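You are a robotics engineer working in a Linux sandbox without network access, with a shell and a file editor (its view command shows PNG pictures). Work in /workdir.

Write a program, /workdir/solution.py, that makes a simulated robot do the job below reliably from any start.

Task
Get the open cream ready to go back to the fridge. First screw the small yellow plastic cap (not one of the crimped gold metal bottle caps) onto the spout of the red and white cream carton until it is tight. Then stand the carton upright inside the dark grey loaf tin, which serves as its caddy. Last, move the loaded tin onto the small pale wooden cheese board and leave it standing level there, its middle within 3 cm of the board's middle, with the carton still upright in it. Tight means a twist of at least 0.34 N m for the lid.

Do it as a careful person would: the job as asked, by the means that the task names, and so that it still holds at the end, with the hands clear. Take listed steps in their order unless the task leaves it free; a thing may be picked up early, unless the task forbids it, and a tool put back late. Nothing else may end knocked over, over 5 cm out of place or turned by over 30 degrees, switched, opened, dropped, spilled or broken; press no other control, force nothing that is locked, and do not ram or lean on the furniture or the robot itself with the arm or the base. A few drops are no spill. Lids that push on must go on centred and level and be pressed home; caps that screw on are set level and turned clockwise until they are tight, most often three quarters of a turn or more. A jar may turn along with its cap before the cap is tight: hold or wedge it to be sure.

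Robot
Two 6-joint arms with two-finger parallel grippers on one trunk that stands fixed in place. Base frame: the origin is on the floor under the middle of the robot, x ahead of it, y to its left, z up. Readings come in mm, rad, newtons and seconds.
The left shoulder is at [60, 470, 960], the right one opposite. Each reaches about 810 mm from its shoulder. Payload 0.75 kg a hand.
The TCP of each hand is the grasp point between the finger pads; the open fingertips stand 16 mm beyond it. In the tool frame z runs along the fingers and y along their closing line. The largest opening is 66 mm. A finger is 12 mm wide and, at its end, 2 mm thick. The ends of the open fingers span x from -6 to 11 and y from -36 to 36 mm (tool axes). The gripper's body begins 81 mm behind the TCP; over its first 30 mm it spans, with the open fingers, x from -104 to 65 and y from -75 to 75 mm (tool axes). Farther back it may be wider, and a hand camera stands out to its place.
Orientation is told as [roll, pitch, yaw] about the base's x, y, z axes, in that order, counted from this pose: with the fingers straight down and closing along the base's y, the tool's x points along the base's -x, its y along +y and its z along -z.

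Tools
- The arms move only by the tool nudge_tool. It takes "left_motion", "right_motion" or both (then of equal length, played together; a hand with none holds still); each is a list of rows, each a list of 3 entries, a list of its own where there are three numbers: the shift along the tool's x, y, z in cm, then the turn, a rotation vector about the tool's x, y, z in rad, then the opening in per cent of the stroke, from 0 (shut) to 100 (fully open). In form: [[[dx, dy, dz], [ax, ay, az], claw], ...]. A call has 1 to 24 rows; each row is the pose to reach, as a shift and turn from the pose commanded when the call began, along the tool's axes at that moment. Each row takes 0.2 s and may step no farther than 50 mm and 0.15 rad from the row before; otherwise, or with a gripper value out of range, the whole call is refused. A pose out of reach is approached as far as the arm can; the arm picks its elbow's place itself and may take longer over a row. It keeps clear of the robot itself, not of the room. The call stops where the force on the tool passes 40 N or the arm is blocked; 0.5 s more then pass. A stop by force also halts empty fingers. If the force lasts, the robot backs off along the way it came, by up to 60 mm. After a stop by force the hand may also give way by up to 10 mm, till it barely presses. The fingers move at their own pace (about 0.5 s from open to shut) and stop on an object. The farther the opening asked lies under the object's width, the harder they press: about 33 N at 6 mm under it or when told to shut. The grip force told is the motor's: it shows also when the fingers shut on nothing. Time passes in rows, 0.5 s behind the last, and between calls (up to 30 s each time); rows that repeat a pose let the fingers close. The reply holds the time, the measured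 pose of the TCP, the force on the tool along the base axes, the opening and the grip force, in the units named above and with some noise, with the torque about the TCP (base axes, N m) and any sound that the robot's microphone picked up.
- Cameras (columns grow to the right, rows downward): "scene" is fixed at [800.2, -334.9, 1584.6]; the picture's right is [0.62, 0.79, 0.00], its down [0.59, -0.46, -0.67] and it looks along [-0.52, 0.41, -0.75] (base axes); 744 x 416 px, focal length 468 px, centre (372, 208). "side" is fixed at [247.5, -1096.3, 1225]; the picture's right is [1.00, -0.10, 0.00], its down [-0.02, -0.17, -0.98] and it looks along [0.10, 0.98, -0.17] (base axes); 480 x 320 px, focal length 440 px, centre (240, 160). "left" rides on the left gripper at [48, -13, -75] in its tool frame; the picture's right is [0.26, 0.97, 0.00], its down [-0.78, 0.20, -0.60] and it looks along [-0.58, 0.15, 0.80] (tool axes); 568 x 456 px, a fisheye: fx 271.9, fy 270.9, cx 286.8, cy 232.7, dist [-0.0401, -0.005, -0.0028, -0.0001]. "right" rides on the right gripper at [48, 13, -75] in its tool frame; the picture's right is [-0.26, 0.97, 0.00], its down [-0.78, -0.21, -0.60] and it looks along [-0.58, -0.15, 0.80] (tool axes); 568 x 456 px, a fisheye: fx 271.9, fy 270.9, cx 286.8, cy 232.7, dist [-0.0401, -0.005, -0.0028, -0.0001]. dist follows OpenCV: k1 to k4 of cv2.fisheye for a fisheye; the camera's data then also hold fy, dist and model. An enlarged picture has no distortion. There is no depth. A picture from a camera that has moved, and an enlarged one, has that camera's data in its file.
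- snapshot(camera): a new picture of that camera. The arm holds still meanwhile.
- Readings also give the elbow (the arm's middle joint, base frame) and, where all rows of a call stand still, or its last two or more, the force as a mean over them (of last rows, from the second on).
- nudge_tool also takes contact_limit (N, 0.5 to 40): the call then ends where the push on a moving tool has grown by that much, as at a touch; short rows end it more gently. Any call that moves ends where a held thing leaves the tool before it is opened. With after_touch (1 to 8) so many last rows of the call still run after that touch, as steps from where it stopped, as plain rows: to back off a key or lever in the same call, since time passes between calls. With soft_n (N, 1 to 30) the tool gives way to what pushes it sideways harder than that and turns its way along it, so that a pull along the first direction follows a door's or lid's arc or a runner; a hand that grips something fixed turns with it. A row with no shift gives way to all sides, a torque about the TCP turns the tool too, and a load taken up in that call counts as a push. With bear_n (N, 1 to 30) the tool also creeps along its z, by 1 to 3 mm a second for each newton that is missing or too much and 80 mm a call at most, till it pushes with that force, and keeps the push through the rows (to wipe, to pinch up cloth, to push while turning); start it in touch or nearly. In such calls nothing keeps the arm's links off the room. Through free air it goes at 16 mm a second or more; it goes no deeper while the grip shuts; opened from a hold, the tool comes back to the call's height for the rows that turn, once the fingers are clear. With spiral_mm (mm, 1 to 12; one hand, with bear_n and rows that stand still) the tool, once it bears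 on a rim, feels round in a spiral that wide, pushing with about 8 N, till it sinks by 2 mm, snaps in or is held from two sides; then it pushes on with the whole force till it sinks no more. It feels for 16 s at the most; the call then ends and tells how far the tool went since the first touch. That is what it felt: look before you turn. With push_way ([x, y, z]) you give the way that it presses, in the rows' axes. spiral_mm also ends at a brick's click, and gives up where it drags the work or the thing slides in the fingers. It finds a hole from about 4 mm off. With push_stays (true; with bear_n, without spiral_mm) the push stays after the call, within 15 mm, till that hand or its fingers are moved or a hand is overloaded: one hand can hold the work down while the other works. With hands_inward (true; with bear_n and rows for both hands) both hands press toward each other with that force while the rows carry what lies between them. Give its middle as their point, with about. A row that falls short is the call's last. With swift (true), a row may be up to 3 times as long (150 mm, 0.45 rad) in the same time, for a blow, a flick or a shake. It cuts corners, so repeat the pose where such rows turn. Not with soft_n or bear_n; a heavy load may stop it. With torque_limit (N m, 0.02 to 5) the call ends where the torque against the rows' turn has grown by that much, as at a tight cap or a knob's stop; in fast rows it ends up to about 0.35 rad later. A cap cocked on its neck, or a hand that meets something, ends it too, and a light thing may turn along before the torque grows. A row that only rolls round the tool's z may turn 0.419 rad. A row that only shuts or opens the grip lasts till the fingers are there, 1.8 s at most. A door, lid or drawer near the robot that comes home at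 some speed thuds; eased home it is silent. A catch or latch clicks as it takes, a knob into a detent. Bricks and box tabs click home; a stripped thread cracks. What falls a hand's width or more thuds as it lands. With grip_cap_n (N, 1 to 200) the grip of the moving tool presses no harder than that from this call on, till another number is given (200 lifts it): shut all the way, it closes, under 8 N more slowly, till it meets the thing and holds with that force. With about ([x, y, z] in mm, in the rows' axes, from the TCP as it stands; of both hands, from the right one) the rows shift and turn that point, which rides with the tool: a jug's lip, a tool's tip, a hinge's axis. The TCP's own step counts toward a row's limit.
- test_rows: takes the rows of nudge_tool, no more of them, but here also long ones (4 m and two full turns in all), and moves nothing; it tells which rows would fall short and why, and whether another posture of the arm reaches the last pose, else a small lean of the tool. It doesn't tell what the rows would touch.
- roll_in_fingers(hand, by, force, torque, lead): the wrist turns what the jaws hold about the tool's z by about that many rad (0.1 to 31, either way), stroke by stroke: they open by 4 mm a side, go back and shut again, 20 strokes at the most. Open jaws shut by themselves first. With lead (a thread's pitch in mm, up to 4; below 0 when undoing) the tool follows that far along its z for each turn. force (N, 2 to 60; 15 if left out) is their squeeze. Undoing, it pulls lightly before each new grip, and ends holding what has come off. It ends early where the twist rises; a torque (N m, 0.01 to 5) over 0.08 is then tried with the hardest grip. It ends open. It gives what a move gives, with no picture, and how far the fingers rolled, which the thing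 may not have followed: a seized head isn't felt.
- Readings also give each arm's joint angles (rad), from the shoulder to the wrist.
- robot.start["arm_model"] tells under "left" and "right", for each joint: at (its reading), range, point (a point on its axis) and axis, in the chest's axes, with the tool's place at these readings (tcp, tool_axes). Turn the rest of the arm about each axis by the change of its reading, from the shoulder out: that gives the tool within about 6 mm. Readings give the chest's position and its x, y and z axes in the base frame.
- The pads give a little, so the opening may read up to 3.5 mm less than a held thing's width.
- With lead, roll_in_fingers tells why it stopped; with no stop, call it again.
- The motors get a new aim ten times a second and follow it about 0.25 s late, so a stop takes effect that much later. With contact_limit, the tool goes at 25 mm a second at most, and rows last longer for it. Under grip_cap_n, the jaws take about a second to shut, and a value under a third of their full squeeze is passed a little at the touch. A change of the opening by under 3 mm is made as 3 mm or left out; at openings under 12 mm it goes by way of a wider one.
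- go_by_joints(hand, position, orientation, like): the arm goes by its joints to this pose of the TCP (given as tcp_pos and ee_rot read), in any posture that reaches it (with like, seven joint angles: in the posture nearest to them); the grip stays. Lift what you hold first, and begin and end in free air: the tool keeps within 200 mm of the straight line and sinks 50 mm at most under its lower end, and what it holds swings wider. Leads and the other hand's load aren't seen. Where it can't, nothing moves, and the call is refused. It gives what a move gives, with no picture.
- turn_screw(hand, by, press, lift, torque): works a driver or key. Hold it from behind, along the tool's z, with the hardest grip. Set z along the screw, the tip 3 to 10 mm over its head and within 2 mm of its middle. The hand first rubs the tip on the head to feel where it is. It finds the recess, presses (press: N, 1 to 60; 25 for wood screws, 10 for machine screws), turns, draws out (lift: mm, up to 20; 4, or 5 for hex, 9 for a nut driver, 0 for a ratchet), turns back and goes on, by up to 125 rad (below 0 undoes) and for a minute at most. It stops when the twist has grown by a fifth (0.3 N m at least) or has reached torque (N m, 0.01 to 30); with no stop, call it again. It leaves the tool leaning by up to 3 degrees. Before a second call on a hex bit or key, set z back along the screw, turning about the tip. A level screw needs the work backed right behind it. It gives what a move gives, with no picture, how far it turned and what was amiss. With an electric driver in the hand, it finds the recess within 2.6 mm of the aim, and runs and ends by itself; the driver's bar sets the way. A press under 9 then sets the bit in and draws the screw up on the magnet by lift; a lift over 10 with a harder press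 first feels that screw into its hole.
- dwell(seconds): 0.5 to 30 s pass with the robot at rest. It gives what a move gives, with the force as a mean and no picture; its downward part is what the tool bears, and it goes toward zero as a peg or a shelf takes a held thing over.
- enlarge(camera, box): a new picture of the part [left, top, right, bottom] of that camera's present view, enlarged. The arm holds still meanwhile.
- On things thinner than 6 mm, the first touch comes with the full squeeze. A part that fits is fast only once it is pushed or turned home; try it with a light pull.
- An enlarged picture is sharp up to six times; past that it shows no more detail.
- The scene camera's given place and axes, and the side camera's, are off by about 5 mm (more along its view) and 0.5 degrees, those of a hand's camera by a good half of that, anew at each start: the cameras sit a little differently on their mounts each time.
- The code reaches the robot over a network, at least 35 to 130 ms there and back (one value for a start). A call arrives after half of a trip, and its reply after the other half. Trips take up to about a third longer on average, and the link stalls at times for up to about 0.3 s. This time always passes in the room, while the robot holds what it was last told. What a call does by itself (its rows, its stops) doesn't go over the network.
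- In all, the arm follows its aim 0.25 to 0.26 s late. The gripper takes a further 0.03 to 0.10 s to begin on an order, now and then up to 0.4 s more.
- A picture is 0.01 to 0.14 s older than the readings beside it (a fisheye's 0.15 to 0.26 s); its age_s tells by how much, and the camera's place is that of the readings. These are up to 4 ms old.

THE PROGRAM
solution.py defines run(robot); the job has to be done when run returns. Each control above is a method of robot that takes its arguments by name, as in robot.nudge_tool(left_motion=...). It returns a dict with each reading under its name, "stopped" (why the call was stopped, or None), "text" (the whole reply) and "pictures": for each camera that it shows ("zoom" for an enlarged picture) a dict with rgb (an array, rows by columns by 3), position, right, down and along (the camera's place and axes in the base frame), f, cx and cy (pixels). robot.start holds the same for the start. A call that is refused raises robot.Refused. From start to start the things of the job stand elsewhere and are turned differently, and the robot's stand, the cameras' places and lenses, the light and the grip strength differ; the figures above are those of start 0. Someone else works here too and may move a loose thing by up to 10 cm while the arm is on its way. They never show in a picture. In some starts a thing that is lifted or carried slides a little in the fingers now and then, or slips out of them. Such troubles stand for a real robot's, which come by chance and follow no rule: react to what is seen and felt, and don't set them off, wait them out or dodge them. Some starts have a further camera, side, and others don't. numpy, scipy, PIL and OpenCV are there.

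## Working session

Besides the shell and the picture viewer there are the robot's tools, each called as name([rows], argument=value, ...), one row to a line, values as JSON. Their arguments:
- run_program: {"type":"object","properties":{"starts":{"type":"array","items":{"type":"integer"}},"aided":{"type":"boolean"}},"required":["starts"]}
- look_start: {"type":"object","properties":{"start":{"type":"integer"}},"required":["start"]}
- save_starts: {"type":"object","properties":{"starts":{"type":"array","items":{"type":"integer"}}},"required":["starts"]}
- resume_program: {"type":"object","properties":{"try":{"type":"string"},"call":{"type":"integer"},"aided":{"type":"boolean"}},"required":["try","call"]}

Start 0 reads:
time_s: 0.0
left_tcp_pos: [302.9, 184.9, 1122.2]
left_ee_rot: [0.007, 0.005, 0.0]
left_force: [-0.7, 0.4, -0.1]
left_moment: [0.01, 0.0, -0.01]
left_opening: 66.0
left_grasp_force: 0.0
left_joint angles: [0.866, 0.082, 0.0, 1.26, 0.0, 1.808, 0.864]
left_elbow: [114.8, 405.9, 1254.0]
right_tcp_pos: [271.5, -102.8, 1099.2]
right_ee_rot: [-0.009, 0.005, 0.002]
right_force: [-1.2, -1.0, 0.0]
right_moment: [0.04, -0.02, -0.01]
right_opening: 66.0
right_grasp_force: 0.0
right_joint angles: [1.049, 0.253, 0.0, 1.105, 0.0, 1.794, 1.047]
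right_elbow: [125.9, -354.9, 1236.1]
chest position: [-0.0, -0.0, 959.9]
chest axes: [[1.0, 0.0, 0.0], [0.0, 1.0, 0.0], [0.0, 0.0, 1.0]]
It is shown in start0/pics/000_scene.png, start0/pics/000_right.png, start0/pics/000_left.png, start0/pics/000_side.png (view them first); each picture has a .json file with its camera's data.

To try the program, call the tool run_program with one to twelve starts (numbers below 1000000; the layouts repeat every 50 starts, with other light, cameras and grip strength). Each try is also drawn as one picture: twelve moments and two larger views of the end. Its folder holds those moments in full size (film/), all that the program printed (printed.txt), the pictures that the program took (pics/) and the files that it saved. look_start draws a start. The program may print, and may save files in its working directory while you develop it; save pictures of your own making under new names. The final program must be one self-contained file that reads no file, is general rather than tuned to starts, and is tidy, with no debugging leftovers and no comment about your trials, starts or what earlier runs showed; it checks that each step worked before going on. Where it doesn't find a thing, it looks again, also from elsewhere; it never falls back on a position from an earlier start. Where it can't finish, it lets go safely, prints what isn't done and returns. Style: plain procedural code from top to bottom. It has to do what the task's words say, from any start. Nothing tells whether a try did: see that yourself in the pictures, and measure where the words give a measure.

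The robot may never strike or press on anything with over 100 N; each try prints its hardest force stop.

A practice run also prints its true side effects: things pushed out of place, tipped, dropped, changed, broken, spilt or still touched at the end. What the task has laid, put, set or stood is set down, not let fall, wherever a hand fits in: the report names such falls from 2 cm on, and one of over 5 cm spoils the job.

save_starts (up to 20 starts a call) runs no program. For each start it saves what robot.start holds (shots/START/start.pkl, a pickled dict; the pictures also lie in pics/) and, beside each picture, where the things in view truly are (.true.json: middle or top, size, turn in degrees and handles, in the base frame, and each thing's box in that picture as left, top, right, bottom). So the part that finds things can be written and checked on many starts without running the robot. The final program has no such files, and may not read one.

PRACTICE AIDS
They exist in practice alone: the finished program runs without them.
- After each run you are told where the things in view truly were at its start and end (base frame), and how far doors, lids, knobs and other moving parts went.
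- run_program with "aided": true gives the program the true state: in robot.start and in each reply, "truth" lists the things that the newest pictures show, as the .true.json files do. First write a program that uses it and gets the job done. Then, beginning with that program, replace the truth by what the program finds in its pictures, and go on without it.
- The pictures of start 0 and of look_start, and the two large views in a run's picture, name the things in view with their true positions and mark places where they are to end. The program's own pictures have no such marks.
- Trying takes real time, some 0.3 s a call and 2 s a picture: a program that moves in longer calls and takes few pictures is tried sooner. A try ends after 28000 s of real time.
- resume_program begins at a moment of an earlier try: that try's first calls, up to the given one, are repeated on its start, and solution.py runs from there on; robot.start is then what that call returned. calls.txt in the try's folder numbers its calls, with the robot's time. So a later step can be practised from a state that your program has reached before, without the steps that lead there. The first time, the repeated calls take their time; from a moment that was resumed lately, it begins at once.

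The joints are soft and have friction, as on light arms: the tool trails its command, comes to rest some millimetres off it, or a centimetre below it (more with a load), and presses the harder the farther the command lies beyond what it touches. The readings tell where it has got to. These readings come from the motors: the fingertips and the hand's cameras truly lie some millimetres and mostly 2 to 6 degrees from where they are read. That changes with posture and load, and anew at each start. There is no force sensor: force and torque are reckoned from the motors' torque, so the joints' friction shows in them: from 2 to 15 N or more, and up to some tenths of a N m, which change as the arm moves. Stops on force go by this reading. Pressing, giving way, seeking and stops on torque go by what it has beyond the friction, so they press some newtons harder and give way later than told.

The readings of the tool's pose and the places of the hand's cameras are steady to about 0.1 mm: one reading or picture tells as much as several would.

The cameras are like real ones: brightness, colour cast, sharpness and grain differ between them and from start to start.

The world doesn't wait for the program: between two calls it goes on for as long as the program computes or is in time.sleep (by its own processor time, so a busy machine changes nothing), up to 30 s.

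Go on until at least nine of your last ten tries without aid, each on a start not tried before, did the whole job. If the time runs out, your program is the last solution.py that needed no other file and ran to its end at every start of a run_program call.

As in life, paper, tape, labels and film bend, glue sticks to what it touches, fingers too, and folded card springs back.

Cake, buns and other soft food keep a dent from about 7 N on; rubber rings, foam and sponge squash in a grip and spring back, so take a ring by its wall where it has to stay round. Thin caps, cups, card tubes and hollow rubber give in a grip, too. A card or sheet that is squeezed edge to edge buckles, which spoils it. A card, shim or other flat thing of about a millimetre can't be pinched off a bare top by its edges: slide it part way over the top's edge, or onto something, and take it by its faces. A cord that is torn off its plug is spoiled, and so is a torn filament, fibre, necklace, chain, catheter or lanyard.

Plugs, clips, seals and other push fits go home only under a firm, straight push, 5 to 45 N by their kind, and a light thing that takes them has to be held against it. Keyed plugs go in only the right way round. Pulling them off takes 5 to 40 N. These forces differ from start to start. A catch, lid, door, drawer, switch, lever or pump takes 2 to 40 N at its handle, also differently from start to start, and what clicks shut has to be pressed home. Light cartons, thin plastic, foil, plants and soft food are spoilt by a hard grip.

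```bash
cd /workdir; ls -laR . | head -50; cat start0/pics/*.json; nproc; free -g; python3 -c "import cv2, numpy, scipy; print(cv2.__version__, numpy.__version__, scipy.__version__)"; pip list 2>/dev/null
```

```text
.:
total 16
drwxr-xr-x  4 agent agent 4096 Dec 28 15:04 .
drwxr-xr-x 22 root  root  4096 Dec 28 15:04 ..
drwxr-xr-x  2 agent agent 4096 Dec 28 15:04 pics
drwxr-xr-x  3 agent agent 4096 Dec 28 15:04 start0

./pics:
total 8
drwxr-xr-x 2 agent agent 4096 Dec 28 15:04 .
drwxr-xr-x 4 agent agent 4096 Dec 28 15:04 ..

./start0:
total 12
drwxr-xr-x 3 agent agent 4096 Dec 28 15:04 .
drwxr-xr-x 4 agent agent 4096 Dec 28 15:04 ..
drwxr-xr-x 2 agent agent 4096 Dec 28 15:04 pics

./start0/pics:
total 1496
drwxr-xr-x 2 agent agent   4096 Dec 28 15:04 .
drwxr-xr-x 3 agent agent   4096 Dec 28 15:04 ..
-rw-r--r-- 1 agent agent    272 Jan  1  1970 000_left.json
-rw-r--r-- 1 agent agent 373254 Jan  1  1970 000_left.png
-rw-r--r-- 1 agent agent    275 Jan  1  1970 000_right.json
-rw-r--r-- 1 agent agent 353483 Jan  1  1970 000_right.png
-rw-r--r-- 1 agent agent    196 Jan  1  1970 000_scene.json
-rw-r--r-- 1 agent agent 491198 Jan  1  1970 000_scene.png
-rw-r--r-- 1 agent agent    198 Jan  1  1970 000_side.json
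-rw-r--r-- 1 agent agent 281579 Jan  1  1970 000_side.png
{"position": [255.0, 171.9, 1197.2], "right": [-0.2565, 0.9665, 0.0089], "down": [0.7796, 0.2015, 0.593], "along": [0.5713, 0.159, -0.8051], "f": 271.9, "cx": 286.8, "cy": 232.7, "fy": 270.9, "dist": [-0.0401, -0.005, -0.0028, -0.0001], "model": "fisheye", "age_s": 0.225}{"position": [222.9, -88.2, 1174.5], "right": [0.2537, 0.9673, -0.0103], "down": [0.7798, -0.1981, 0.5938], "along": [0.5723, -0.1586, -0.8045], "f": 271.9, "cx": 286.8, "cy": 232.7, "fy": 270.9, "dist": [-0.0401, -0.005, -0.0028, -0.0001], "model": "fisheye", "age_s": 0.16}{"position": [800.2, -334.9, 1584.6], "right": [0.6187, 0.7856, 0.0], "down": [0.5858, -0.4613, -0.6664], "along": [-0.5236, 0.4123, -0.7456], "f": 468.4, "cx": 372.0, "cy": 208.0, "age_s": 0.122}{"position": [247.5, -1096.3, 1225.0], "right": [0.9951, -0.0991, 0.0], "down": [-0.0173, -0.1739, -0.9846], "along": [0.0975, 0.9798, -0.1747], "f": 439.6, "cx": 240.0, "cy": 160.0, "age_s": 0.106}2
               total        used        free      shared  buff/cache   available
Mem:               3           0           3           0           0           3
Swap:              0           0           0
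4.12.0 2.3.5 1.16.1
```

View /workdir/start0/pics/000_scene.png

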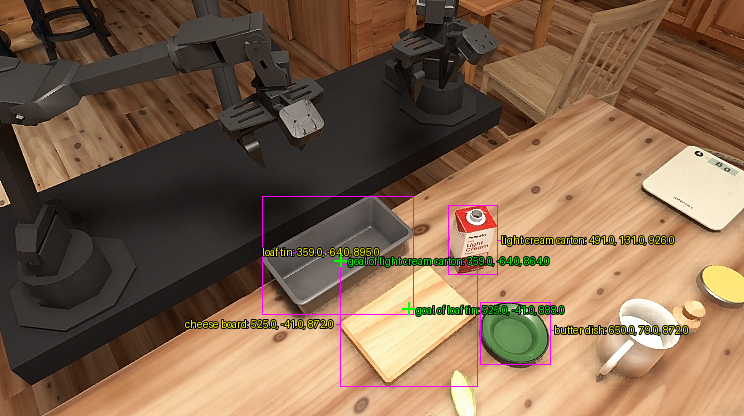

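View /workdir/start0/pics/000_right.png

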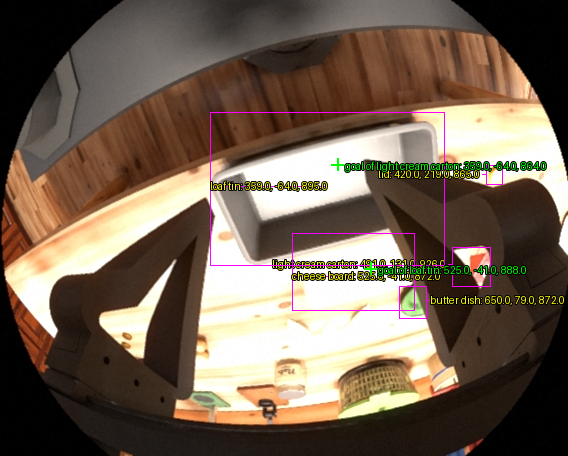

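View /workdir/start0/pics/000_left.png

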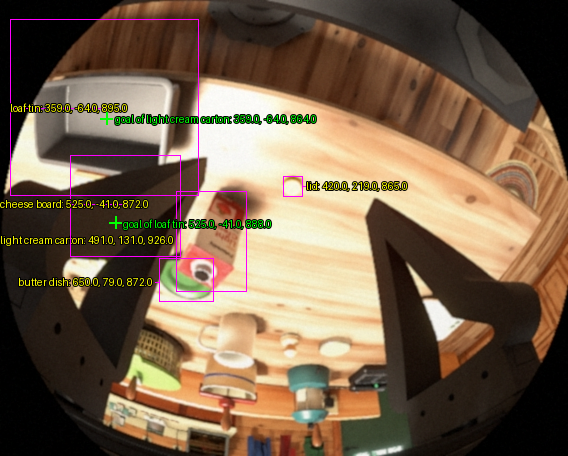

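View /workdir/start0/pics/000_side.png

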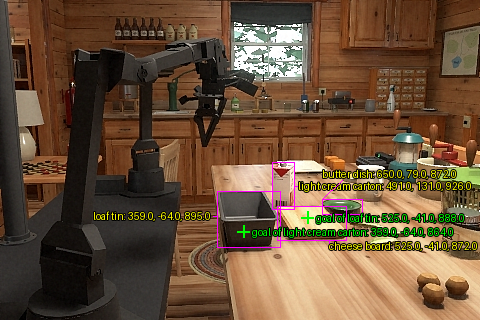

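save_starts(starts=[0,1,2,3,4,5,6,7,8,9,10,11,12,13,14,15,16,17,18,19])

```text
shots/0: start.pkl, pics/000_scene.true.json, pics/000_right.true.json, pics/000_left.true.json, pics/000_side.true.json
shots/1: start.pkl, pics/000_scene.true.json, pics/000_right.true.json, pics/000_left.true.json, pics/000_side.true.json
shots/2: start.pkl, pics/000_scene.true.json, pics/000_right.true.json, pics/000_left.true.json, pics/000_side.true.json
shots/3: start.pkl, pics/000_scene.true.json, pics/000_right.true.json, pics/000_left.true.json, pics/000_side.true.json
shots/4: start.pkl, pics/000_scene.true.json, pics/000_right.true.json, pics/000_left.true.json, pics/000_side.true.json
shots/5: start.pkl, pics/000_scene.true.json, pics/000_right.true.json, pics/000_left.true.json, pics/000_side.true.json
shots/6: start.pkl, pics/000_scene.true.json, pics/000_right.true.json, pics/000_left.true.json, pics/000_side.true.json
shots/7: start.pkl, pics/000_scene.true.json, pics/000_right.true.json, pics/000_left.true.json, pics/000_side.true.json
shots/8: start.pkl, pics/000_scene.true.json, pics/000_right.true.json, pics/000_left.true.json, pics/000_side.true.json
shots/9: start.pkl, pics/000_scene.true.json, pics/000_right.true.json, pics/000_left.true.json, pics/000_side.true.json
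shots/10: start.pkl, pics/000_scene.true.json, pics/000_right.true.json, pics/000_left.true.json, pics/000_side.true.json
shots/11: start.pkl, pics/000_scene.true.json, pics/000_right.true.json, pics/000_left.true.json, pics/000_side.true.json
shots/12: start.pkl, pics/000_scene.true.json, pics/000_right.true.json, pics/000_left.true.json, pics/000_side.true.json
shots/13: start.pkl, pics/000_scene.true.json, pics/000_right.true.json, pics/000_left.true.json, pics/000_side.true.json
shots/14: start.pkl, pics/000_scene.true.json, pics/000_right.true.json, pics/000_left.true.json, pics/000_side.true.json
shots/15: start.pkl, pics/000_scene.true.json, pics/000_right.true.json, pics/000_left.true.json, pics/000_side.true.json
shots/16: start.pkl, pics/000_scene.true.json, pics/000_right.true.json, pics/000_left.true.json, pics/000_side.true.json
shots/17: start.pkl, pics/000_scene.true.json, pics/000_right.true.json, pics/000_left.true.json, pics/000_side.true.json
shots/18: start.pkl, pics/000_scene.true.json, pics/000_right.true.json, pics/000_left.true.json, pics/000_side.true.json
shots/19: start.pkl, pics/000_scene.true.json, pics/000_right.true.json, pics/000_left.true.json, pics/000_side.true.json
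```

```bash
cd /workdir; ls -R shots | head -40; cat shots/0/pics/*scene*.true.json
```

```text
shots:
0
1
10
11
12
13
14
15
16
17
18
19
2
3
4
5
6
7
8
9

shots/0:
pics
start.pkl

shots/0/pics:
000_left.json
000_left.png
000_left.true.json
000_right.json
000_right.png
000_right.true.json
000_scene.json
000_scene.png
000_scene.true.json
000_side.json
000_side.png
000_side.true.json

{"time_s": 0.0, "things": [{"name": "light cream carton", "centre": [491.0, 131.0, 926.0], "size": [57.0, 57.0, 133.0], "yaw": 67.0, "tilt": 0, "foot_top_z": [860.0, 993.0], "box": [448, 205, 497, 274]}, {"name": "loaf tin", "top": [359.0, -64.0, 864.0], "size": [206.0, 86.0], "yaw": 90.0}, {"name": "loaf tin", "centre": [359.0, -64.0, 895.0], "size": [250.0, 130.0, 70.0], "yaw": 90.0, "tilt": 0, "foot_top_z": [860.0, 930.0], "box": [262, 196, 413, 314]}, {"name": "cheese board", "centre": [525.0, -41.0, 872.0], "size": [200.0, 130.0, 25.0], "yaw": 90.0, "tilt": 0, "foot_top_z": [860.0, 885.0], "box": [340, 264, 477, 386]}, {"name": "lid", "centre": [420.0, 219.0, 865.0], "size": [27.0, 27.0, 11.0], "yaw": 90.0, "tilt": 0, "foot_top_z": [860.0, 871.0]}, {"name": "butter dish", "centre": [650.0, 79.0, 872.0], "size": [110.0, 110.0, 24.0], "yaw": 90.0, "tilt": 0, "foot_top_z": [860.0, 884.0], "box": [480, 302, 550, 364]}]}
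```

```bash
cd /workdir; cat > tools.py <<'E'
import pickle, json, numpy as np, glob
def load(s): return pickle.load(open(f'/workdir/shots/{s}/start.pkl','rb'))
def truth(s):
    T={}
    for f in glob.glob(f'/workdir/shots/{s}/pics/*.true.json'):
        for t in json.load(open(f))['things']:
            if 'centre' in t: T[t['name']]=t
            else: T[t['name']+'_top']=t
    return T
E
python3 -c "
from tools import *
d=load(0)
for k,v in d.items():
    if k=='pictures':
        for c,p in v.items(): print(c,{a:(b.shape if a=='rgb' else b) for a,b in p.items()})
    else: print(k,v)
for s in range(20):
    d=load(s);T=truth(s)
    print(s,list(d['pictures']),d['left_tcp_pos'],d['right_tcp_pos'],d['chest position'],d['pictures']['scene']['position'],d['pictures']['scene']['f'])
    for n,t in sorted(T.items()): print('   ',n,{k:v for k,v in t.items() if k not in('name','box')})
"
```

```text
stopped None
text time_s: 0.0
left_tcp_pos: [302.9, 184.9, 1122.2]
left_ee_rot: [0.007, 0.005, 0.0]
left_force: [-0.7, 0.4, -0.1]
left_moment: [0.01, 0.0, -0.01]
left_opening: 66.0
left_grasp_force: 0.0
left_joint angles: [0.866, 0.082, 0.0, 1.26, 0.0, 1.808, 0.864]
left_elbow: [114.8, 405.9, 1254.0]
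right_tcp_pos: [271.5, -102.8, 1099.2]
right_ee_rot: [-0.009, 0.005, 0.002]
right_force: [-1.2, -1.0, 0.0]
right_moment: [0.04, -0.02, -0.01]
right_opening: 66.0
right_grasp_force: 0.0
right_joint angles: [1.049, 0.253, 0.0, 1.105, 0.0, 1.794, 1.047]
right_elbow: [125.9, -354.9, 1236.1]
chest position: [-0.0, -0.0, 959.9]
chest axes: [[1.0, 0.0, 0.0], [0.0, 1.0, 0.0], [0.0, 0.0, 1.0]]
time_s 0.0
left_tcp_pos [302.9, 184.9, 1122.2]
left_ee_rot [0.007, 0.005, 0.0]
left_force [-0.7, 0.4, -0.1]
left_moment [0.01, 0.0, -0.01]
left_opening 66.0
left_grasp_force 0.0
left_joint angles [0.866, 0.082, 0.0, 1.26, 0.0, 1.808, 0.864]
left_elbow [114.8, 405.9, 1254.0]
right_tcp_pos [271.5, -102.8, 1099.2]
right_ee_rot [-0.009, 0.005, 0.002]
right_force [-1.2, -1.0, 0.0]
right_moment [0.04, -0.02, -0.01]
right_opening 66.0
right_grasp_force 0.0
right_joint angles [1.049, 0.253, 0.0, 1.105, 0.0, 1.794, 1.047]
right_elbow [125.9, -354.9, 1236.1]
chest position [-0.0, -0.0, 959.9]
chest axes [[1.0, 0.0, 0.0], [0.0, 1.0, 0.0], [0.0, 0.0, 1.0]]
scene {'position': array([ 800.2, -334.9, 1584.6]), 'right': array([0.6187, 0.7856, 0.    ]), 'down': array([ 0.5858, -0.4613, -0.6664]), 'along': array([-0.5236,  0.4123, -0.7456]), 'f': 468.4, 'cx': 372.0, 'cy': 208.0, 'age_s': 0.122, 'rgb': (416, 744, 3)}
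right {'position': array([ 222.9,  -88.2, 1174.5]), 'right': array([ 0.2537,  0.9673, -0.0103]), 'down': array([ 0.7798, -0.1981,  0.5938]), 'along': array([ 0.5723, -0.1586, -0.8045]), 'f': 271.9, 'cx': 286.8, 'cy': 232.7, 'fy': 270.9, 'dist': array([-0.0401, -0.005 , -0.0028, -0.0001]), 'model': 'fisheye', 'age_s': 0.16, 'rgb': (456, 568, 3)}
left {'position': array([ 255. ,  171.9, 1197.2]), 'right': array([-0.2565,  0.9665,  0.0089]), 'down': array([0.7796, 0.2015, 0.593 ]), 'along': array([ 0.5713,  0.159 , -0.8051]), 'f': 271.9, 'cx': 286.8, 'cy': 232.7, 'fy': 270.9, 'dist': array([-0.0401, -0.005 , -0.0028, -0.0001]), 'model': 'fisheye', 'age_s': 0.225, 'rgb': (456, 568, 3)}
side {'position': array([  247.5, -1096.3,  1225. ]), 'right': array([ 0.9951, -0.0991,  0.    ]), 'down': array([-0.0173, -0.1739, -0.9846]), 'along': array([ 0.0975,  0.9798, -0.1747]), 'f': 439.6, 'cx': 240.0, 'cy': 160.0, 'age_s': 0.106, 'rgb': (320, 480, 3)}
arm_model {'left': {'at': [0.86516, 0.08273, 0.00017, 1.25943, 0.0007, 1.80886, 0.86376], 'range': [[-3.05433, 3.05433], [-1.81514, 1.22173], [0.0, 0.0], [0.03491, 3.10669], [-3.05433, 3.05433], [-1.8326, 2.19911], [-3.05433, 3.05433]], 'point': [[60.0, 470.0, -48.0], [60.0, 470.0, 0.0], [60.0, 470.0, 0.0], [114.5, 406.0, 294.1], [240.9, 257.7, 339.4], [304.0, 183.5, 362.1], [303.3, 184.2, 257.3]], 'axis': [[0.0, 0.0, -1.0], [0.7612, 0.6485, 0.0], [0.0, 0.0, 0.0], [0.7612, 0.6485, 0.0], [-0.6316, 0.7414, -0.2267], [0.7613, 0.6484, -0.0006], [0.0066, -0.0068, 1.0]], 'slides': [False, False, False, False, False, False, False], 'tcp': [302.8, 184.9, 162.3], 'tool_axes': [[-1.0, 0.0007, 0.0058], [0.0008, 1.0, 0.0067], [-0.0058, 0.0068, -1.0]]}, 'right': {'at': [1.04842, 0.25255, 0.0, 1.10549, 0.00052, 1.7949, 1.04667], 'range': [[-3.05433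, 3.05433], [-1.81514, 1.22173], [0.0, 0.0], [0.03491, 3.10669], [-3.05433, 3.05433], [-1.8326, 2.19911], [-3.05433, 3.05433]], 'point': [[60.0, -470.0, -48.1], [60.0, -470.0, 0.0], [60.0, -470.0, 0.0], [126.2, -355.1, 275.6], [223.7, -185.7, 317.9], [272.5, -101.0, 339.0], [271.9, -102.0, 234.2]], 'axis': [[0.0, 0.0, 1.0], [-0.8666, 0.499, 0.0], [0.0, 0.0, 0.0], [-0.8666, 0.499, 0.0], [0.4877, 0.8471, 0.2112], [-0.8667, 0.4989, 0.0005], [-0.0061, -0.0096, -0.9999]], 'slides': [False, False, False, False, False, False, False], 'tcp': [271.4, -102.9, 139.2], 'tool_axes': [[-1.0, -0.001, 0.0053], [-0.001, 1.0, -0.0096], [-0.0053, -0.0096, -0.9999]]}}
0 ['scene', 'right', 'left', 'side'] [302.9, 184.9, 1122.2] [271.5, -102.8, 1099.2] [-0.0, -0.0, 959.9] [ 800.2 -334.9 1584.6] 468.4
    butter dish {'centre': [650.0, 79.0, 872.0], 'size': [110.0, 110.0, 24.0], 'yaw': 90.0, 'tilt': 0, 'foot_top_z': [860.0, 884.0]}
    cheese board {'centre': [525.0, -41.0, 872.0], 'size': [200.0, 130.0, 25.0], 'yaw': 90.0, 'tilt': 0, 'foot_top_z': [860.0, 885.0]}
    lid {'centre': [420.0, 219.0, 865.0], 'size': [27.0, 27.0, 11.0], 'yaw': 90.0, 'tilt': 0, 'foot_top_z': [860.0, 871.0]}
    light cream carton {'centre': [491.0, 131.0, 926.0], 'size': [57.0, 57.0, 133.0], 'yaw': 67.0, 'tilt': 0, 'foot_top_z': [860.0, 993.0]}
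    loaf tin {'centre': [359.0, -64.0, 895.0], 'size': [250.0, 130.0, 70.0], 'yaw': 90.0, 'tilt': 0, 'foot_top_z': [860.0, 930.0]}
    loaf tin_top {'top': [359.0, -64.0, 864.0], 'size': [206.0, 86.0], 'yaw': 90.0}
1 ['scene', 'right', 'left', 'side'] [356.3, 683.3, 1087.5] [292.9, -199.3, 1100.2] [0.1, -0.1, 960.1] [  24.6  917.7 1605.3] 503.6
    butter dish {'centre': [619.0, -20.0, 872.0], 'size': [110.0, 110.0, 24.0], 'yaw': 90.0, 'tilt': 0, 'foot_top_z': [860.0, 884.0]}
    cheese board {'centre': [494.0, -140.0, 872.0], 'size': [200.0, 130.0, 25.0], 'yaw': 90.0, 'tilt': 0, 'foot_top_z': [860.0, 885.0]}
    endive leaf {'centre': [669.0, -225.0, 865.0], 'size': [80.0, 30.0, 11.0], 'yaw': 170.0, 'tilt': 0, 'foot_top_z': [860.0, 871.0]}
    kitchen scale {'centre': [670.0, 620.0, 869.0], 'size': [170.0, 220.0, 18.0], 'yaw': 180.0, 'tilt': 0, 'foot_top_z': [860.0, 878.0]}
    kitchen scale tare button {'centre': [615.0, 706.0, 879.0], 'handles': [[615.0, 706.0, 881.0]], 'moves': 'slides', 'axis': [0.0, 0.0, -1.0], 'now': -0.0, 'shut_open': [0.0, 2.0]}
    lid {'centre': [389.0, 120.0, 865.0], 'size': [27.0, 27.0, 11.0], 'yaw': 90.0, 'tilt': 0, 'foot_top_z': [860.0, 871.0]}
    light cream carton {'centre': [492.0, 52.0, 926.0], 'size': [57.0, 57.0, 133.0], 'yaw': -22.0, 'tilt': 0, 'foot_top_z': [860.0, 993.0]}
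    loaf tin {'centre': [350.0, -200.0, 895.0], 'size': [250.0, 130.0, 70.0], 'yaw': 90.0, 'tilt': 0, 'foot_top_z': [860.0, 930.0]}
    loaf tin_top {'top': [350.0, -200.0, 864.0], 'size': [206.0, 86.0], 'yaw': 90.0}
2 ['scene', 'right', 'left', 'side'] [275.4, 93.1, 1098.7] [262.5, -123.7, 1099.3] [0.1, -0.0, 959.8] [ 807.2  430.6 1468.9] 571.5
    butter dish {'centre': [650.0, 67.0, 872.0], 'size': [110.0, 110.0, 24.0], 'yaw': 90.0, 'tilt': 0, 'foot_top_z': [860.0, 884.0]}
    cheese board {'centre': [525.0, -53.0, 872.0], 'size': [200.0, 130.0, 25.0], 'yaw': 90.0, 'tilt': 0, 'foot_top_z': [860.0, 885.0]}
    lid {'centre': [420.0, 207.0, 865.0], 'size': [27.0, 27.0, 11.0], 'yaw': 90.0, 'tilt': 0, 'foot_top_z': [860.0, 871.0]}
    light cream carton {'centre': [411.0, 125.0, 926.0], 'size': [57.0, 57.0, 133.0], 'yaw': 130.0, 'tilt': 0, 'foot_top_z': [860.0, 993.0]}
    loaf tin {'centre': [373.0, -174.0, 895.0], 'size': [250.0, 130.0, 70.0], 'yaw': 90.0, 'tilt': 0, 'foot_top_z': [860.0, 930.0]}
    loaf tin_top {'top': [373.0, -174.0, 864.0], 'size': [206.0, 86.0], 'yaw': 90.0}
3 ['scene', 'right', 'left', 'side'] [204.6, 696.8, 1141.0] [283.6, -60.6, 1098.3] [0.1, -0.0, 960.1] [ 562.9  864.  1711. ] 558.1
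    cheese board {'centre': [525.0, 7.0, 872.0], 'size': [200.0, 130.0, 25.0], 'yaw': 90.0, 'tilt': 0, 'foot_top_z': [860.0, 885.0]}
    lid {'centre': [420.0, 267.0, 865.0], 'size': [27.0, 27.0, 11.0], 'yaw': 90.0, 'tilt': 0, 'foot_top_z': [860.0, 871.0]}
    light cream carton {'centre': [502.0, 252.0, 926.0], 'size': [57.0, 57.0, 133.0], 'yaw': 45.0, 'tilt': 0, 'foot_top_z': [860.0, 993.0]}
    loaf tin {'centre': [374.0, -36.0, 895.0], 'size': [250.0, 130.0, 70.0], 'yaw': 90.0, 'tilt': 0, 'foot_top_z': [860.0, 930.0]}
    loaf tin_top {'top': [374.0, -36.0, 864.0], 'size': [206.0, 86.0], 'yaw': 90.0}
4 ['scene', 'right', 'left', 'side'] [312.2, 734.6, 1090.0] [268.6, -109.8, 1134.5] [-0.0, 0.1, 960.0] [ 670.4 -475.7 1657.5] 480.6
    cheese board {'centre': [525.0, -114.0, 872.0], 'size': [200.0, 130.0, 25.0], 'yaw': 90.0, 'tilt': 0, 'foot_top_z': [860.0, 885.0]}
    kitchen scale {'centre': [670.0, 620.0, 869.0], 'size': [170.0, 220.0, 18.0], 'yaw': -180.0, 'tilt': 0, 'foot_top_z': [860.0, 878.0]}
    kitchen scale tare button {'centre': [615.0, 706.0, 879.0], 'handles': [[615.0, 706.0, 881.0]], 'moves': 'slides', 'axis': [0.0, 0.0, -1.0], 'now': -0.0, 'shut_open': [0.0, 2.0]}
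    lid {'centre': [420.0, 146.0, 865.0], 'size': [27.0, 27.0, 11.0], 'yaw': 90.0, 'tilt': 0, 'foot_top_z': [860.0, 871.0]}
    light cream carton {'centre': [538.0, 126.0, 926.0], 'size': [57.0, 57.0, 133.0], 'yaw': 1.0, 'tilt': 0, 'foot_top_z': [860.0, 993.0]}
    loaf tin {'centre': [355.0, -58.0, 895.0], 'size': [250.0, 130.0, 70.0], 'yaw': 90.0, 'tilt': 0, 'foot_top_z': [860.0, 930.0]}
    loaf tin_top {'top': [355.0, -58.0, 864.0], 'size': [206.0, 86.0], 'yaw': 90.0}
5 ['scene', 'right', 'left', 'side'] [280.3, 75.9, 1098.6] [260.0, -128.3, 1099.4] [-0.1, -0.0, 960.1] [ 503.7  583.6 2017.3] 571.5
    cheese board {'centre': [554.0, -90.0, 872.0], 'size': [200.0, 130.0, 25.0], 'yaw': 90.0, 'tilt': 0, 'foot_top_z': [860.0, 885.0]}
    lid {'centre': [449.0, 170.0, 865.0], 'size': [27.0, 27.0, 11.0], 'yaw': 90.0, 'tilt': 0, 'foot_top_z': [860.0, 871.0]}
    light cream carton {'centre': [354.0, 127.0, 926.0], 'size': [57.0, 57.0, 133.0], 'yaw': 84.0, 'tilt': 0, 'foot_top_z': [860.0, 993.0]}
    loaf tin {'centre': [403.0, -257.0, 895.0], 'size': [250.0, 130.0, 70.0], 'yaw': 90.0, 'tilt': 0, 'foot_top_z': [860.0, 930.0]}
    loaf tin_top {'top': [403.0, -257.0, 864.0], 'size': [206.0, 86.0], 'yaw': 90.0}
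6 ['scene', 'right', 'left', 'side'] [311.9, 169.6, 1099.3] [276.3, -88.4, 1098.8] [-0.0, -0.1, 960.2] [ 489.9 -442.  1660.3] 515.0
    cheese board {'centre': [575.0, -26.0, 872.0], 'size': [200.0, 130.0, 25.0], 'yaw': 90.0, 'tilt': 0, 'foot_top_z': [860.0, 885.0]}
    lid {'centre': [470.0, 234.0, 865.0], 'size': [27.0, 27.0, 11.0], 'yaw': 90.0, 'tilt': 0, 'foot_top_z': [860.0, 871.0]}
    light cream carton {'centre': [421.0, 172.0, 926.0], 'size': [57.0, 57.0, 133.0], 'yaw': 167.0, 'tilt': 0, 'foot_top_z': [860.0, 993.0]}
    loaf tin {'centre': [432.0, -30.0, 895.0], 'size': [250.0, 130.0, 70.0], 'yaw': 90.0, 'tilt': 0, 'foot_top_z': [860.0, 930.0]}
    loaf tin_top {'top': [432.0, -30.0, 864.0], 'size': [206.0, 86.0], 'yaw': 90.0}
7 ['scene', 'right', 'left', 'side'] [310.6, 170.9, 1099.6] [267.8, -112.1, 1099.1] [0.0, -0.0, 959.9] [ 545.1  602.5 1493.8] 571.5
    butter dish {'centre': [650.0, 12.0, 872.0], 'size': [110.0, 110.0, 24.0], 'yaw': 90.0, 'tilt': 0, 'foot_top_z': [860.0, 884.0]}
    cheese board {'centre': [525.0, -108.0, 872.0], 'size': [200.0, 130.0, 25.0], 'yaw': 90.0, 'tilt': 0, 'foot_top_z': [860.0, 885.0]}
    lid {'centre': [420.0, 152.0, 865.0], 'size': [27.0, 27.0, 11.0], 'yaw': 90.0, 'tilt': 0, 'foot_top_z': [860.0, 871.0]}
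    light cream carton {'centre': [335.0, 162.0, 926.0], 'size': [57.0, 57.0, 133.0], 'yaw': -165.0, 'tilt': 0, 'foot_top_z': [860.0, 993.0]}
    loaf tin {'centre': [364.0, -156.0, 895.0], 'size': [250.0, 130.0, 70.0], 'yaw': 90.0, 'tilt': 0, 'foot_top_z': [860.0, 930.0]}
    loaf tin_top {'top': [364.0, -156.0, 864.0], 'size': [206.0, 86.0], 'yaw': 90.0}
8 ['scene', 'right', 'left', 'side'] [339.7, 704.9, 1086.4] [272.1, -102.0, 1131.8] [-0.1, -0.1, 960.1] [ 677.2 -595.7 2078.4] 571.5
    cheese board {'centre': [552.0, -140.0, 872.0], 'size': [200.0, 130.0, 25.0], 'yaw': 90.0, 'tilt': 0, 'foot_top_z': [860.0, 885.0]}
    kitchen scale {'centre': [670.0, 620.0, 869.0], 'size': [170.0, 220.0, 18.0], 'yaw': 180.0, 'tilt': 0, 'foot_top_z': [860.0, 878.0]}
    kitchen scale tare button {'centre': [615.0, 706.0, 879.0], 'handles': [[615.0, 706.0, 881.0]], 'moves': 'slides', 'axis': [0.0, 0.0, -1.0], 'now': -0.0, 'shut_open': [0.0, 2.0]}
    lid {'centre': [447.0, 120.0, 865.0], 'size': [27.0, 27.0, 11.0], 'yaw': 90.0, 'tilt': 0, 'foot_top_z': [860.0, 871.0]}
    light cream carton {'centre': [520.0, 33.0, 926.0], 'size': [57.0, 57.0, 133.0], 'yaw': 177.0, 'tilt': 0, 'foot_top_z': [860.0, 993.0]}
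    loaf tin {'centre': [398.0, -92.0, 895.0], 'size': [250.0, 130.0, 70.0], 'yaw': 90.0, 'tilt': 0, 'foot_top_z': [860.0, 930.0]}
    loaf tin_top {'top': [398.0, -92.0, 864.0], 'size': [206.0, 86.0], 'yaw': 90.0}
9 ['scene', 'right', 'left', 'side'] [266.8, 323.0, 1197.5] [289.3, -26.0, 1097.6] [-0.1, -0.1, 960.0] [ 872.1  189.6 1663.3] 543.3
    cheese board {'centre': [525.0, 38.0, 872.0], 'size': [200.0, 130.0, 25.0], 'yaw': 90.0, 'tilt': 0, 'foot_top_z': [860.0, 885.0]}
    endive leaf {'centre': [670.0, 20.0, 865.0], 'size': [80.0, 30.0, 11.0], 'yaw': 148.0, 'tilt': 0, 'foot_top_z': [860.0, 871.0]}
    lid {'centre': [420.0, 298.0, 865.0], 'size': [27.0, 27.0, 11.0], 'yaw': 90.0, 'tilt': 0, 'foot_top_z': [860.0, 871.0]}
    light cream carton {'centre': [532.0, 307.0, 926.0], 'size': [57.0, 57.0, 133.0], 'yaw': 124.0, 'tilt': 0, 'foot_top_z': [860.0, 993.0]}
    loaf tin {'centre': [376.0, 116.0, 895.0], 'size': [250.0, 130.0, 70.0], 'yaw': 90.0, 'tilt': 0, 'foot_top_z': [860.0, 930.0]}
    loaf tin_top {'top': [376.0, 116.0, 864.0], 'size': [206.0, 86.0], 'yaw': 90.0}
10 ['scene', 'right', 'left', 'side'] [333.4, 252.2, 1099.9] [277.1, -87.5, 1098.4] [0.2, 0.1, 960.0] [-237.3  596.6 1883.4] 571.5
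    butter dish {'centre': [650.0, 50.0, 872.0], 'size': [110.0, 110.0, 24.0], 'yaw': 90.0, 'tilt': 0, 'foot_top_z': [860.0, 884.0]}
    cheese board {'centre': [525.0, -70.0, 872.0], 'size': [200.0, 130.0, 25.0], 'yaw': 90.0, 'tilt': 0, 'foot_top_z': [860.0, 885.0]}
    lid {'centre': [420.0, 190.0, 865.0], 'size': [27.0, 27.0, 11.0], 'yaw': 90.0, 'tilt': 0, 'foot_top_z': [860.0, 871.0]}
    light cream carton {'centre': [362.0, 175.0, 926.0], 'size': [57.0, 57.0, 133.0], 'yaw': -85.0, 'tilt': 0, 'foot_top_z': [860.0, 993.0]}
    loaf tin {'centre': [369.0, 3.0, 895.0], 'size': [250.0, 130.0, 70.0], 'yaw': 90.0, 'tilt': 0, 'foot_top_z': [860.0, 930.0]}
    loaf tin_top {'top': [369.0, 3.0, 864.0], 'size': [206.0, 86.0], 'yaw': 90.0}
11 ['scene', 'right', 'left', 'side'] [277.0, 86.4, 1098.6] [270.3, -105.6, 1098.4] [0.1, 0.0, 960.1] [ 652.2 -418.  1659.7] 442.0
    butter dish {'centre': [650.0, 42.0, 872.0], 'size': [110.0, 110.0, 24.0], 'yaw': 90.0, 'tilt': 0, 'foot_top_z': [860.0, 884.0]}
    cheese board {'centre': [525.0, -78.0, 872.0], 'size': [200.0, 130.0, 25.0], 'yaw': 90.0, 'tilt': 0, 'foot_top_z': [860.0, 885.0]}
    lid {'centre': [420.0, 182.0, 865.0], 'size': [27.0, 27.0, 11.0], 'yaw': 90.0, 'tilt': 0, 'foot_top_z': [860.0, 871.0]}
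    light cream carton {'centre': [336.0, 63.0, 926.0], 'size': [57.0, 57.0, 133.0], 'yaw': 123.0, 'tilt': 0, 'foot_top_z': [860.0, 993.0]}
    loaf tin {'centre': [356.0, -189.0, 895.0], 'size': [250.0, 130.0, 70.0], 'yaw': 90.0, 'tilt': 0, 'foot_top_z': [860.0, 930.0]}
    loaf tin_top {'top': [356.0, -189.0, 864.0], 'size': [206.0, 86.0], 'yaw': 90.0}
12 ['scene', 'right', 'left', 'side'] [303.9, 182.6, 1099.8] [275.0, -92.2, 1099.2] [-0.1, -0.1, 960.1] [ 603.   818.3 1770.8] 571.5
    butter dish {'centre': [650.0, 110.0, 872.0], 'size': [110.0, 110.0, 24.0], 'yaw': 90.0, 'tilt': 0, 'foot_top_z': [860.0, 884.0]}
    cheese board {'centre': [525.0, -10.0, 872.0], 'size': [200.0, 130.0, 25.0], 'yaw': 90.0, 'tilt': 0, 'foot_top_z': [860.0, 885.0]}
    lid {'centre': [420.0, 250.0, 865.0], 'size': [27.0, 27.0, 11.0], 'yaw': 90.0, 'tilt': 0, 'foot_top_z': [860.0, 871.0]}
    light cream carton {'centre': [393.0, 64.0, 926.0], 'size': [57.0, 57.0, 133.0], 'yaw': -143.0, 'tilt': 0, 'foot_top_z': [860.0, 993.0]}
    loaf tin {'centre': [347.0, -123.0, 895.0], 'size': [250.0, 130.0, 70.0], 'yaw': 90.0, 'tilt': 0, 'foot_top_z': [860.0, 930.0]}
    loaf tin_top {'top': [347.0, -123.0, 864.0], 'size': [206.0, 86.0], 'yaw': 90.0}
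13 ['scene', 'right', 'left', 'side'] [338.4, 706.7, 1087.2] [259.3, -129.9, 1127.0] [-0.0, -0.0, 960.0] [  17.6  907.5 1649.5] 466.1
    cheese board {'centre': [498.0, -90.0, 872.0], 'size': [200.0, 130.0, 25.0], 'yaw': 90.0, 'tilt': 0, 'foot_top_z': [860.0, 885.0]}
    kitchen scale {'centre': [670.0, 670.0, 869.0], 'size': [170.0, 220.0, 18.0], 'yaw': 180.0, 'tilt': 0, 'foot_top_z': [860.0, 878.0]}
    kitchen scale tare button {'centre': [615.0, 756.0, 879.0], 'handles': [[615.0, 756.0, 881.0]], 'moves': 'slides', 'axis': [0.0, 0.0, -1.0], 'now': -0.0, 'shut_open': [0.0, 2.0]}
    lid {'centre': [393.0, 170.0, 865.0], 'size': [27.0, 27.0, 11.0], 'yaw': 90.0, 'tilt': 0, 'foot_top_z': [860.0, 871.0]}
    light cream carton {'centre': [438.0, 99.0, 926.0], 'size': [57.0, 57.0, 133.0], 'yaw': 24.0, 'tilt': 0, 'foot_top_z': [860.0, 993.0]}
    loaf tin {'centre': [349.0, -192.0, 895.0], 'size': [250.0, 130.0, 70.0], 'yaw': 90.0, 'tilt': 0, 'foot_top_z': [860.0, 930.0]}
    loaf tin_top {'top': [349.0, -192.0, 864.0], 'size': [206.0, 86.0], 'yaw': 90.0}
14 ['scene', 'right', 'left', 'side'] [277.5, 86.5, 1120.1] [314.5, -162.9, 1099.5] [-0.0, -0.0, 960.1] [1165.7 -135.6 1817.2] 571.5
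    cheese board {'centre': [525.0, -66.0, 872.0], 'size': [200.0, 130.0, 25.0], 'yaw': 90.0, 'tilt': 0, 'foot_top_z': [860.0, 885.0]}
    endive leaf {'centre': [670.0, -84.0, 865.0], 'size': [80.0, 30.0, 11.0], 'yaw': 148.0, 'tilt': 0, 'foot_top_z': [860.0, 871.0]}
    lid {'centre': [420.0, 194.0, 865.0], 'size': [27.0, 27.0, 11.0], 'yaw': 90.0, 'tilt': 0, 'foot_top_z': [860.0, 871.0]}
    light cream carton {'centre': [335.0, 43.0, 926.0], 'size': [57.0, 57.0, 133.0], 'yaw': 80.0, 'tilt': 0, 'foot_top_z': [860.0, 993.0]}
    loaf tin {'centre': [355.0, -142.0, 895.0], 'size': [250.0, 130.0, 70.0], 'yaw': 90.0, 'tilt': 0, 'foot_top_z': [860.0, 930.0]}
    loaf tin_top {'top': [355.0, -142.0, 864.0], 'size': [206.0, 86.0], 'yaw': 90.0}
15 ['scene', 'right', 'left', 'side'] [259.6, 130.2, 1122.6] [268.7, -108.6, 1119.6] [0.1, 0.1, 960.1] [ 987.5 -658.5 1698. ] 571.5
    cheese board {'centre': [525.0, -39.0, 872.0], 'size': [200.0, 130.0, 25.0], 'yaw': 90.0, 'tilt': 0, 'foot_top_z': [860.0, 885.0]}
    lid {'centre': [420.0, 221.0, 865.0], 'size': [27.0, 27.0, 11.0], 'yaw': 90.0, 'tilt': 0, 'foot_top_z': [860.0, 871.0]}
    light cream carton {'centre': [392.0, 126.0, 926.0], 'size': [57.0, 57.0, 133.0], 'yaw': 107.0, 'tilt': 0, 'foot_top_z': [860.0, 993.0]}
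    loaf tin {'centre': [360.0, -82.0, 895.0], 'size': [250.0, 130.0, 70.0], 'yaw': 90.0, 'tilt': 0, 'foot_top_z': [860.0, 930.0]}
    loaf tin_top {'top': [360.0, -82.0, 864.0], 'size': [206.0, 86.0], 'yaw': 90.0}
16 ['scene', 'right', 'left', 'side'] [328.6, 258.8, 1099.8] [288.9, -29.4, 1097.4] [-0.1, -0.1, 959.9] [ 534.7 -412.4 1632.8] 469.1
    butter dish {'centre': [650.0, 153.0, 872.0], 'size': [110.0, 110.0, 24.0], 'yaw': 90.0, 'tilt': 0, 'foot_top_z': [860.0, 884.0]}
    cheese board {'centre': [525.0, 33.0, 872.0], 'size': [200.0, 130.0, 25.0], 'yaw': 90.0, 'tilt': 0, 'foot_top_z': [860.0, 885.0]}
    endive leaf {'centre': [670.0, 15.0, 865.0], 'size': [80.0, 30.0, 11.0], 'yaw': 148.0, 'tilt': 0, 'foot_top_z': [860.0, 871.0]}
    lid {'centre': [420.0, 293.0, 865.0], 'size': [27.0, 27.0, 11.0], 'yaw': 90.0, 'tilt': 0, 'foot_top_z': [860.0, 871.0]}
    light cream carton {'centre': [517.0, 284.0, 926.0], 'size': [57.0, 57.0, 133.0], 'yaw': -4.0, 'tilt': 0, 'foot_top_z': [860.0, 993.0]}
    loaf tin {'centre': [377.0, -51.0, 895.0], 'size': [250.0, 130.0, 70.0], 'yaw': 90.0, 'tilt': 0, 'foot_top_z': [860.0, 930.0]}
    loaf tin_top {'top': [377.0, -51.0, 864.0], 'size': [206.0, 86.0], 'yaw': 90.0}
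17 ['scene', 'right', 'left', 'side'] [338.1, 706.8, 1085.3] [259.1, -129.8, 1139.5] [0.3, -0.0, 960.2] [  18.1  662.5 1862.5] 400.4
    cheese board {'centre': [525.0, -62.0, 872.0], 'size': [200.0, 130.0, 25.0], 'yaw': 90.0, 'tilt': 0, 'foot_top_z': [860.0, 885.0]}
    kitchen scale {'centre': [670.0, 670.0, 869.0], 'size': [170.0, 220.0, 18.0], 'yaw': 180.0, 'tilt': 0, 'foot_top_z': [860.0, 878.0]}
    kitchen scale tare button {'centre': [615.0, 756.0, 879.0], 'handles': [[615.0, 756.0, 881.0]], 'moves': 'slides', 'axis': [0.0, 0.0, -1.0], 'now': -0.0, 'shut_open': [0.0, 2.0]}
    light cream carton {'centre': [496.0, 109.0, 926.0], 'size': [57.0, 57.0, 133.0], 'yaw': 137.0, 'tilt': 0, 'foot_top_z': [860.0, 993.0]}
    loaf tin {'centre': [354.0, -233.0, 895.0], 'size': [250.0, 130.0, 70.0], 'yaw': 90.0, 'tilt': 0, 'foot_top_z': [860.0, 930.0]}
    loaf tin_top {'top': [354.0, -233.0, 864.0], 'size': [206.0, 86.0], 'yaw': 90.0}
18 ['scene', 'right', 'left', 'side'] [318.9, 727.9, 1086.1] [263.9, -120.8, 1099.8] [0.1, -0.1, 960.1] [ -43.2  775.  1762.1] 435.8
    cheese board {'centre': [525.0, -91.0, 872.0], 'size': [200.0, 130.0, 25.0], 'yaw': 90.0, 'tilt': 0, 'foot_top_z': [860.0, 885.0]}
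    kitchen scale {'centre': [670.0, 620.0, 869.0], 'size': [170.0, 220.0, 18.0], 'yaw': 180.0, 'tilt': 0, 'foot_top_z': [860.0, 878.0]}
    kitchen scale tare button {'centre': [615.0, 706.0, 879.0], 'handles': [[615.0, 706.0, 881.0]], 'moves': 'slides', 'axis': [0.0, 0.0, -1.0], 'now': -0.0, 'shut_open': [0.0, 2.0]}
    lid {'centre': [420.0, 169.0, 865.0], 'size': [27.0, 27.0, 11.0], 'yaw': 90.0, 'tilt': 0, 'foot_top_z': [860.0, 871.0]}
    light cream carton {'centre': [503.0, 216.0, 926.0], 'size': [57.0, 57.0, 133.0], 'yaw': -124.0, 'tilt': 0, 'foot_top_z': [860.0, 993.0]}
    loaf tin {'centre': [359.0, -208.0, 895.0], 'size': [250.0, 130.0, 70.0], 'yaw': 90.0, 'tilt': 0, 'foot_top_z': [860.0, 930.0]}
    loaf tin_top {'top': [359.0, -208.0, 864.0], 'size': [206.0, 86.0], 'yaw': 90.0}
19 ['scene', 'right', 'left', 'side'] [354.6, 686.2, 1089.7] [263.9, -120.3, 1099.0] [0.0, 0.0, 960.1] [ 839.2  603.2 1800.7] 571.5
    cheese board {'centre': [541.0, -140.0, 872.0], 'size': [200.0, 130.0, 25.0], 'yaw': 90.0, 'tilt': 0, 'foot_top_z': [860.0, 885.0]}
    kitchen scale {'centre': [720.0, 620.0, 869.0], 'size': [170.0, 220.0, 18.0], 'yaw': -180.0, 'tilt': 0, 'foot_top_z': [860.0, 878.0]}
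    kitchen scale tare button {'centre': [665.0, 706.0, 879.0], 'handles': [[665.0, 706.0, 881.0]], 'moves': 'slides', 'axis': [0.0, 0.0, -1.0], 'now': -0.0, 'shut_open': [0.0, 2.0]}
    lid {'centre': [436.0, 120.0, 865.0], 'size': [27.0, 27.0, 11.0], 'yaw': 90.0, 'tilt': 0, 'foot_top_z': [860.0, 871.0]}
    light cream carton {'centre': [544.0, 23.0, 926.0], 'size': [57.0, 57.0, 133.0], 'yaw': -161.0, 'tilt': 0, 'foot_top_z': [860.0, 993.0]}
    loaf tin {'centre': [396.0, -180.0, 895.0], 'size': [250.0, 130.0, 70.0], 'yaw': 90.0, 'tilt': 0, 'foot_top_z': [860.0, 930.0]}
    loaf tin_top {'top': [396.0, -180.0, 864.0], 'size': [206.0, 86.0], 'yaw': 90.0}
```

```bash
cd /workdir; mkdir -p v; cat >> tools.py <<'E'
import cv2
def sheet(ims,cols,name,labels=None,scale=1.0):
    h=max(i.shape[0] for i in ims); w=max(i.shape[1] for i in ims)
    rows=(len(ims)+cols-1)//cols
    S=np.zeros((rows*h,cols*w,3),np.uint8)
    for k,i in enumerate(ims):
        if i.ndim==2: i=np.dstack([i]*3)
        r,c=divmod(k,cols); S[r*h:r*h+i.shape[0],c*w:c*w+i.shape[1]]=i
        if labels is not None: cv2.putText(S,str(labels[k]),(c*w+4,r*h+20),0,0.7,(0,255,255),2)
    if scale!=1: S=cv2.resize(S,None,fx=scale,fy=scale,interpolation=cv2.INTER_AREA if scale<1 else cv2.INTER_CUBIC)
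    cv2.imwrite(f'/workdir/v/{name}.png' if '.' not in name else f'/workdir/v/{name}',S[...,::-1])
E
python3 -c "
from tools import *
sheet([load(s)['pictures']['scene']['rgb'] for s in range(0,8)],2,'sc0.jpg',range(0,8))
sheet([load(s)['pictures']['scene']['rgb'] for s in range(8,20)],3,'sc1.jpg',range(8,20),0.85)
"
```

```text
(no output)
```

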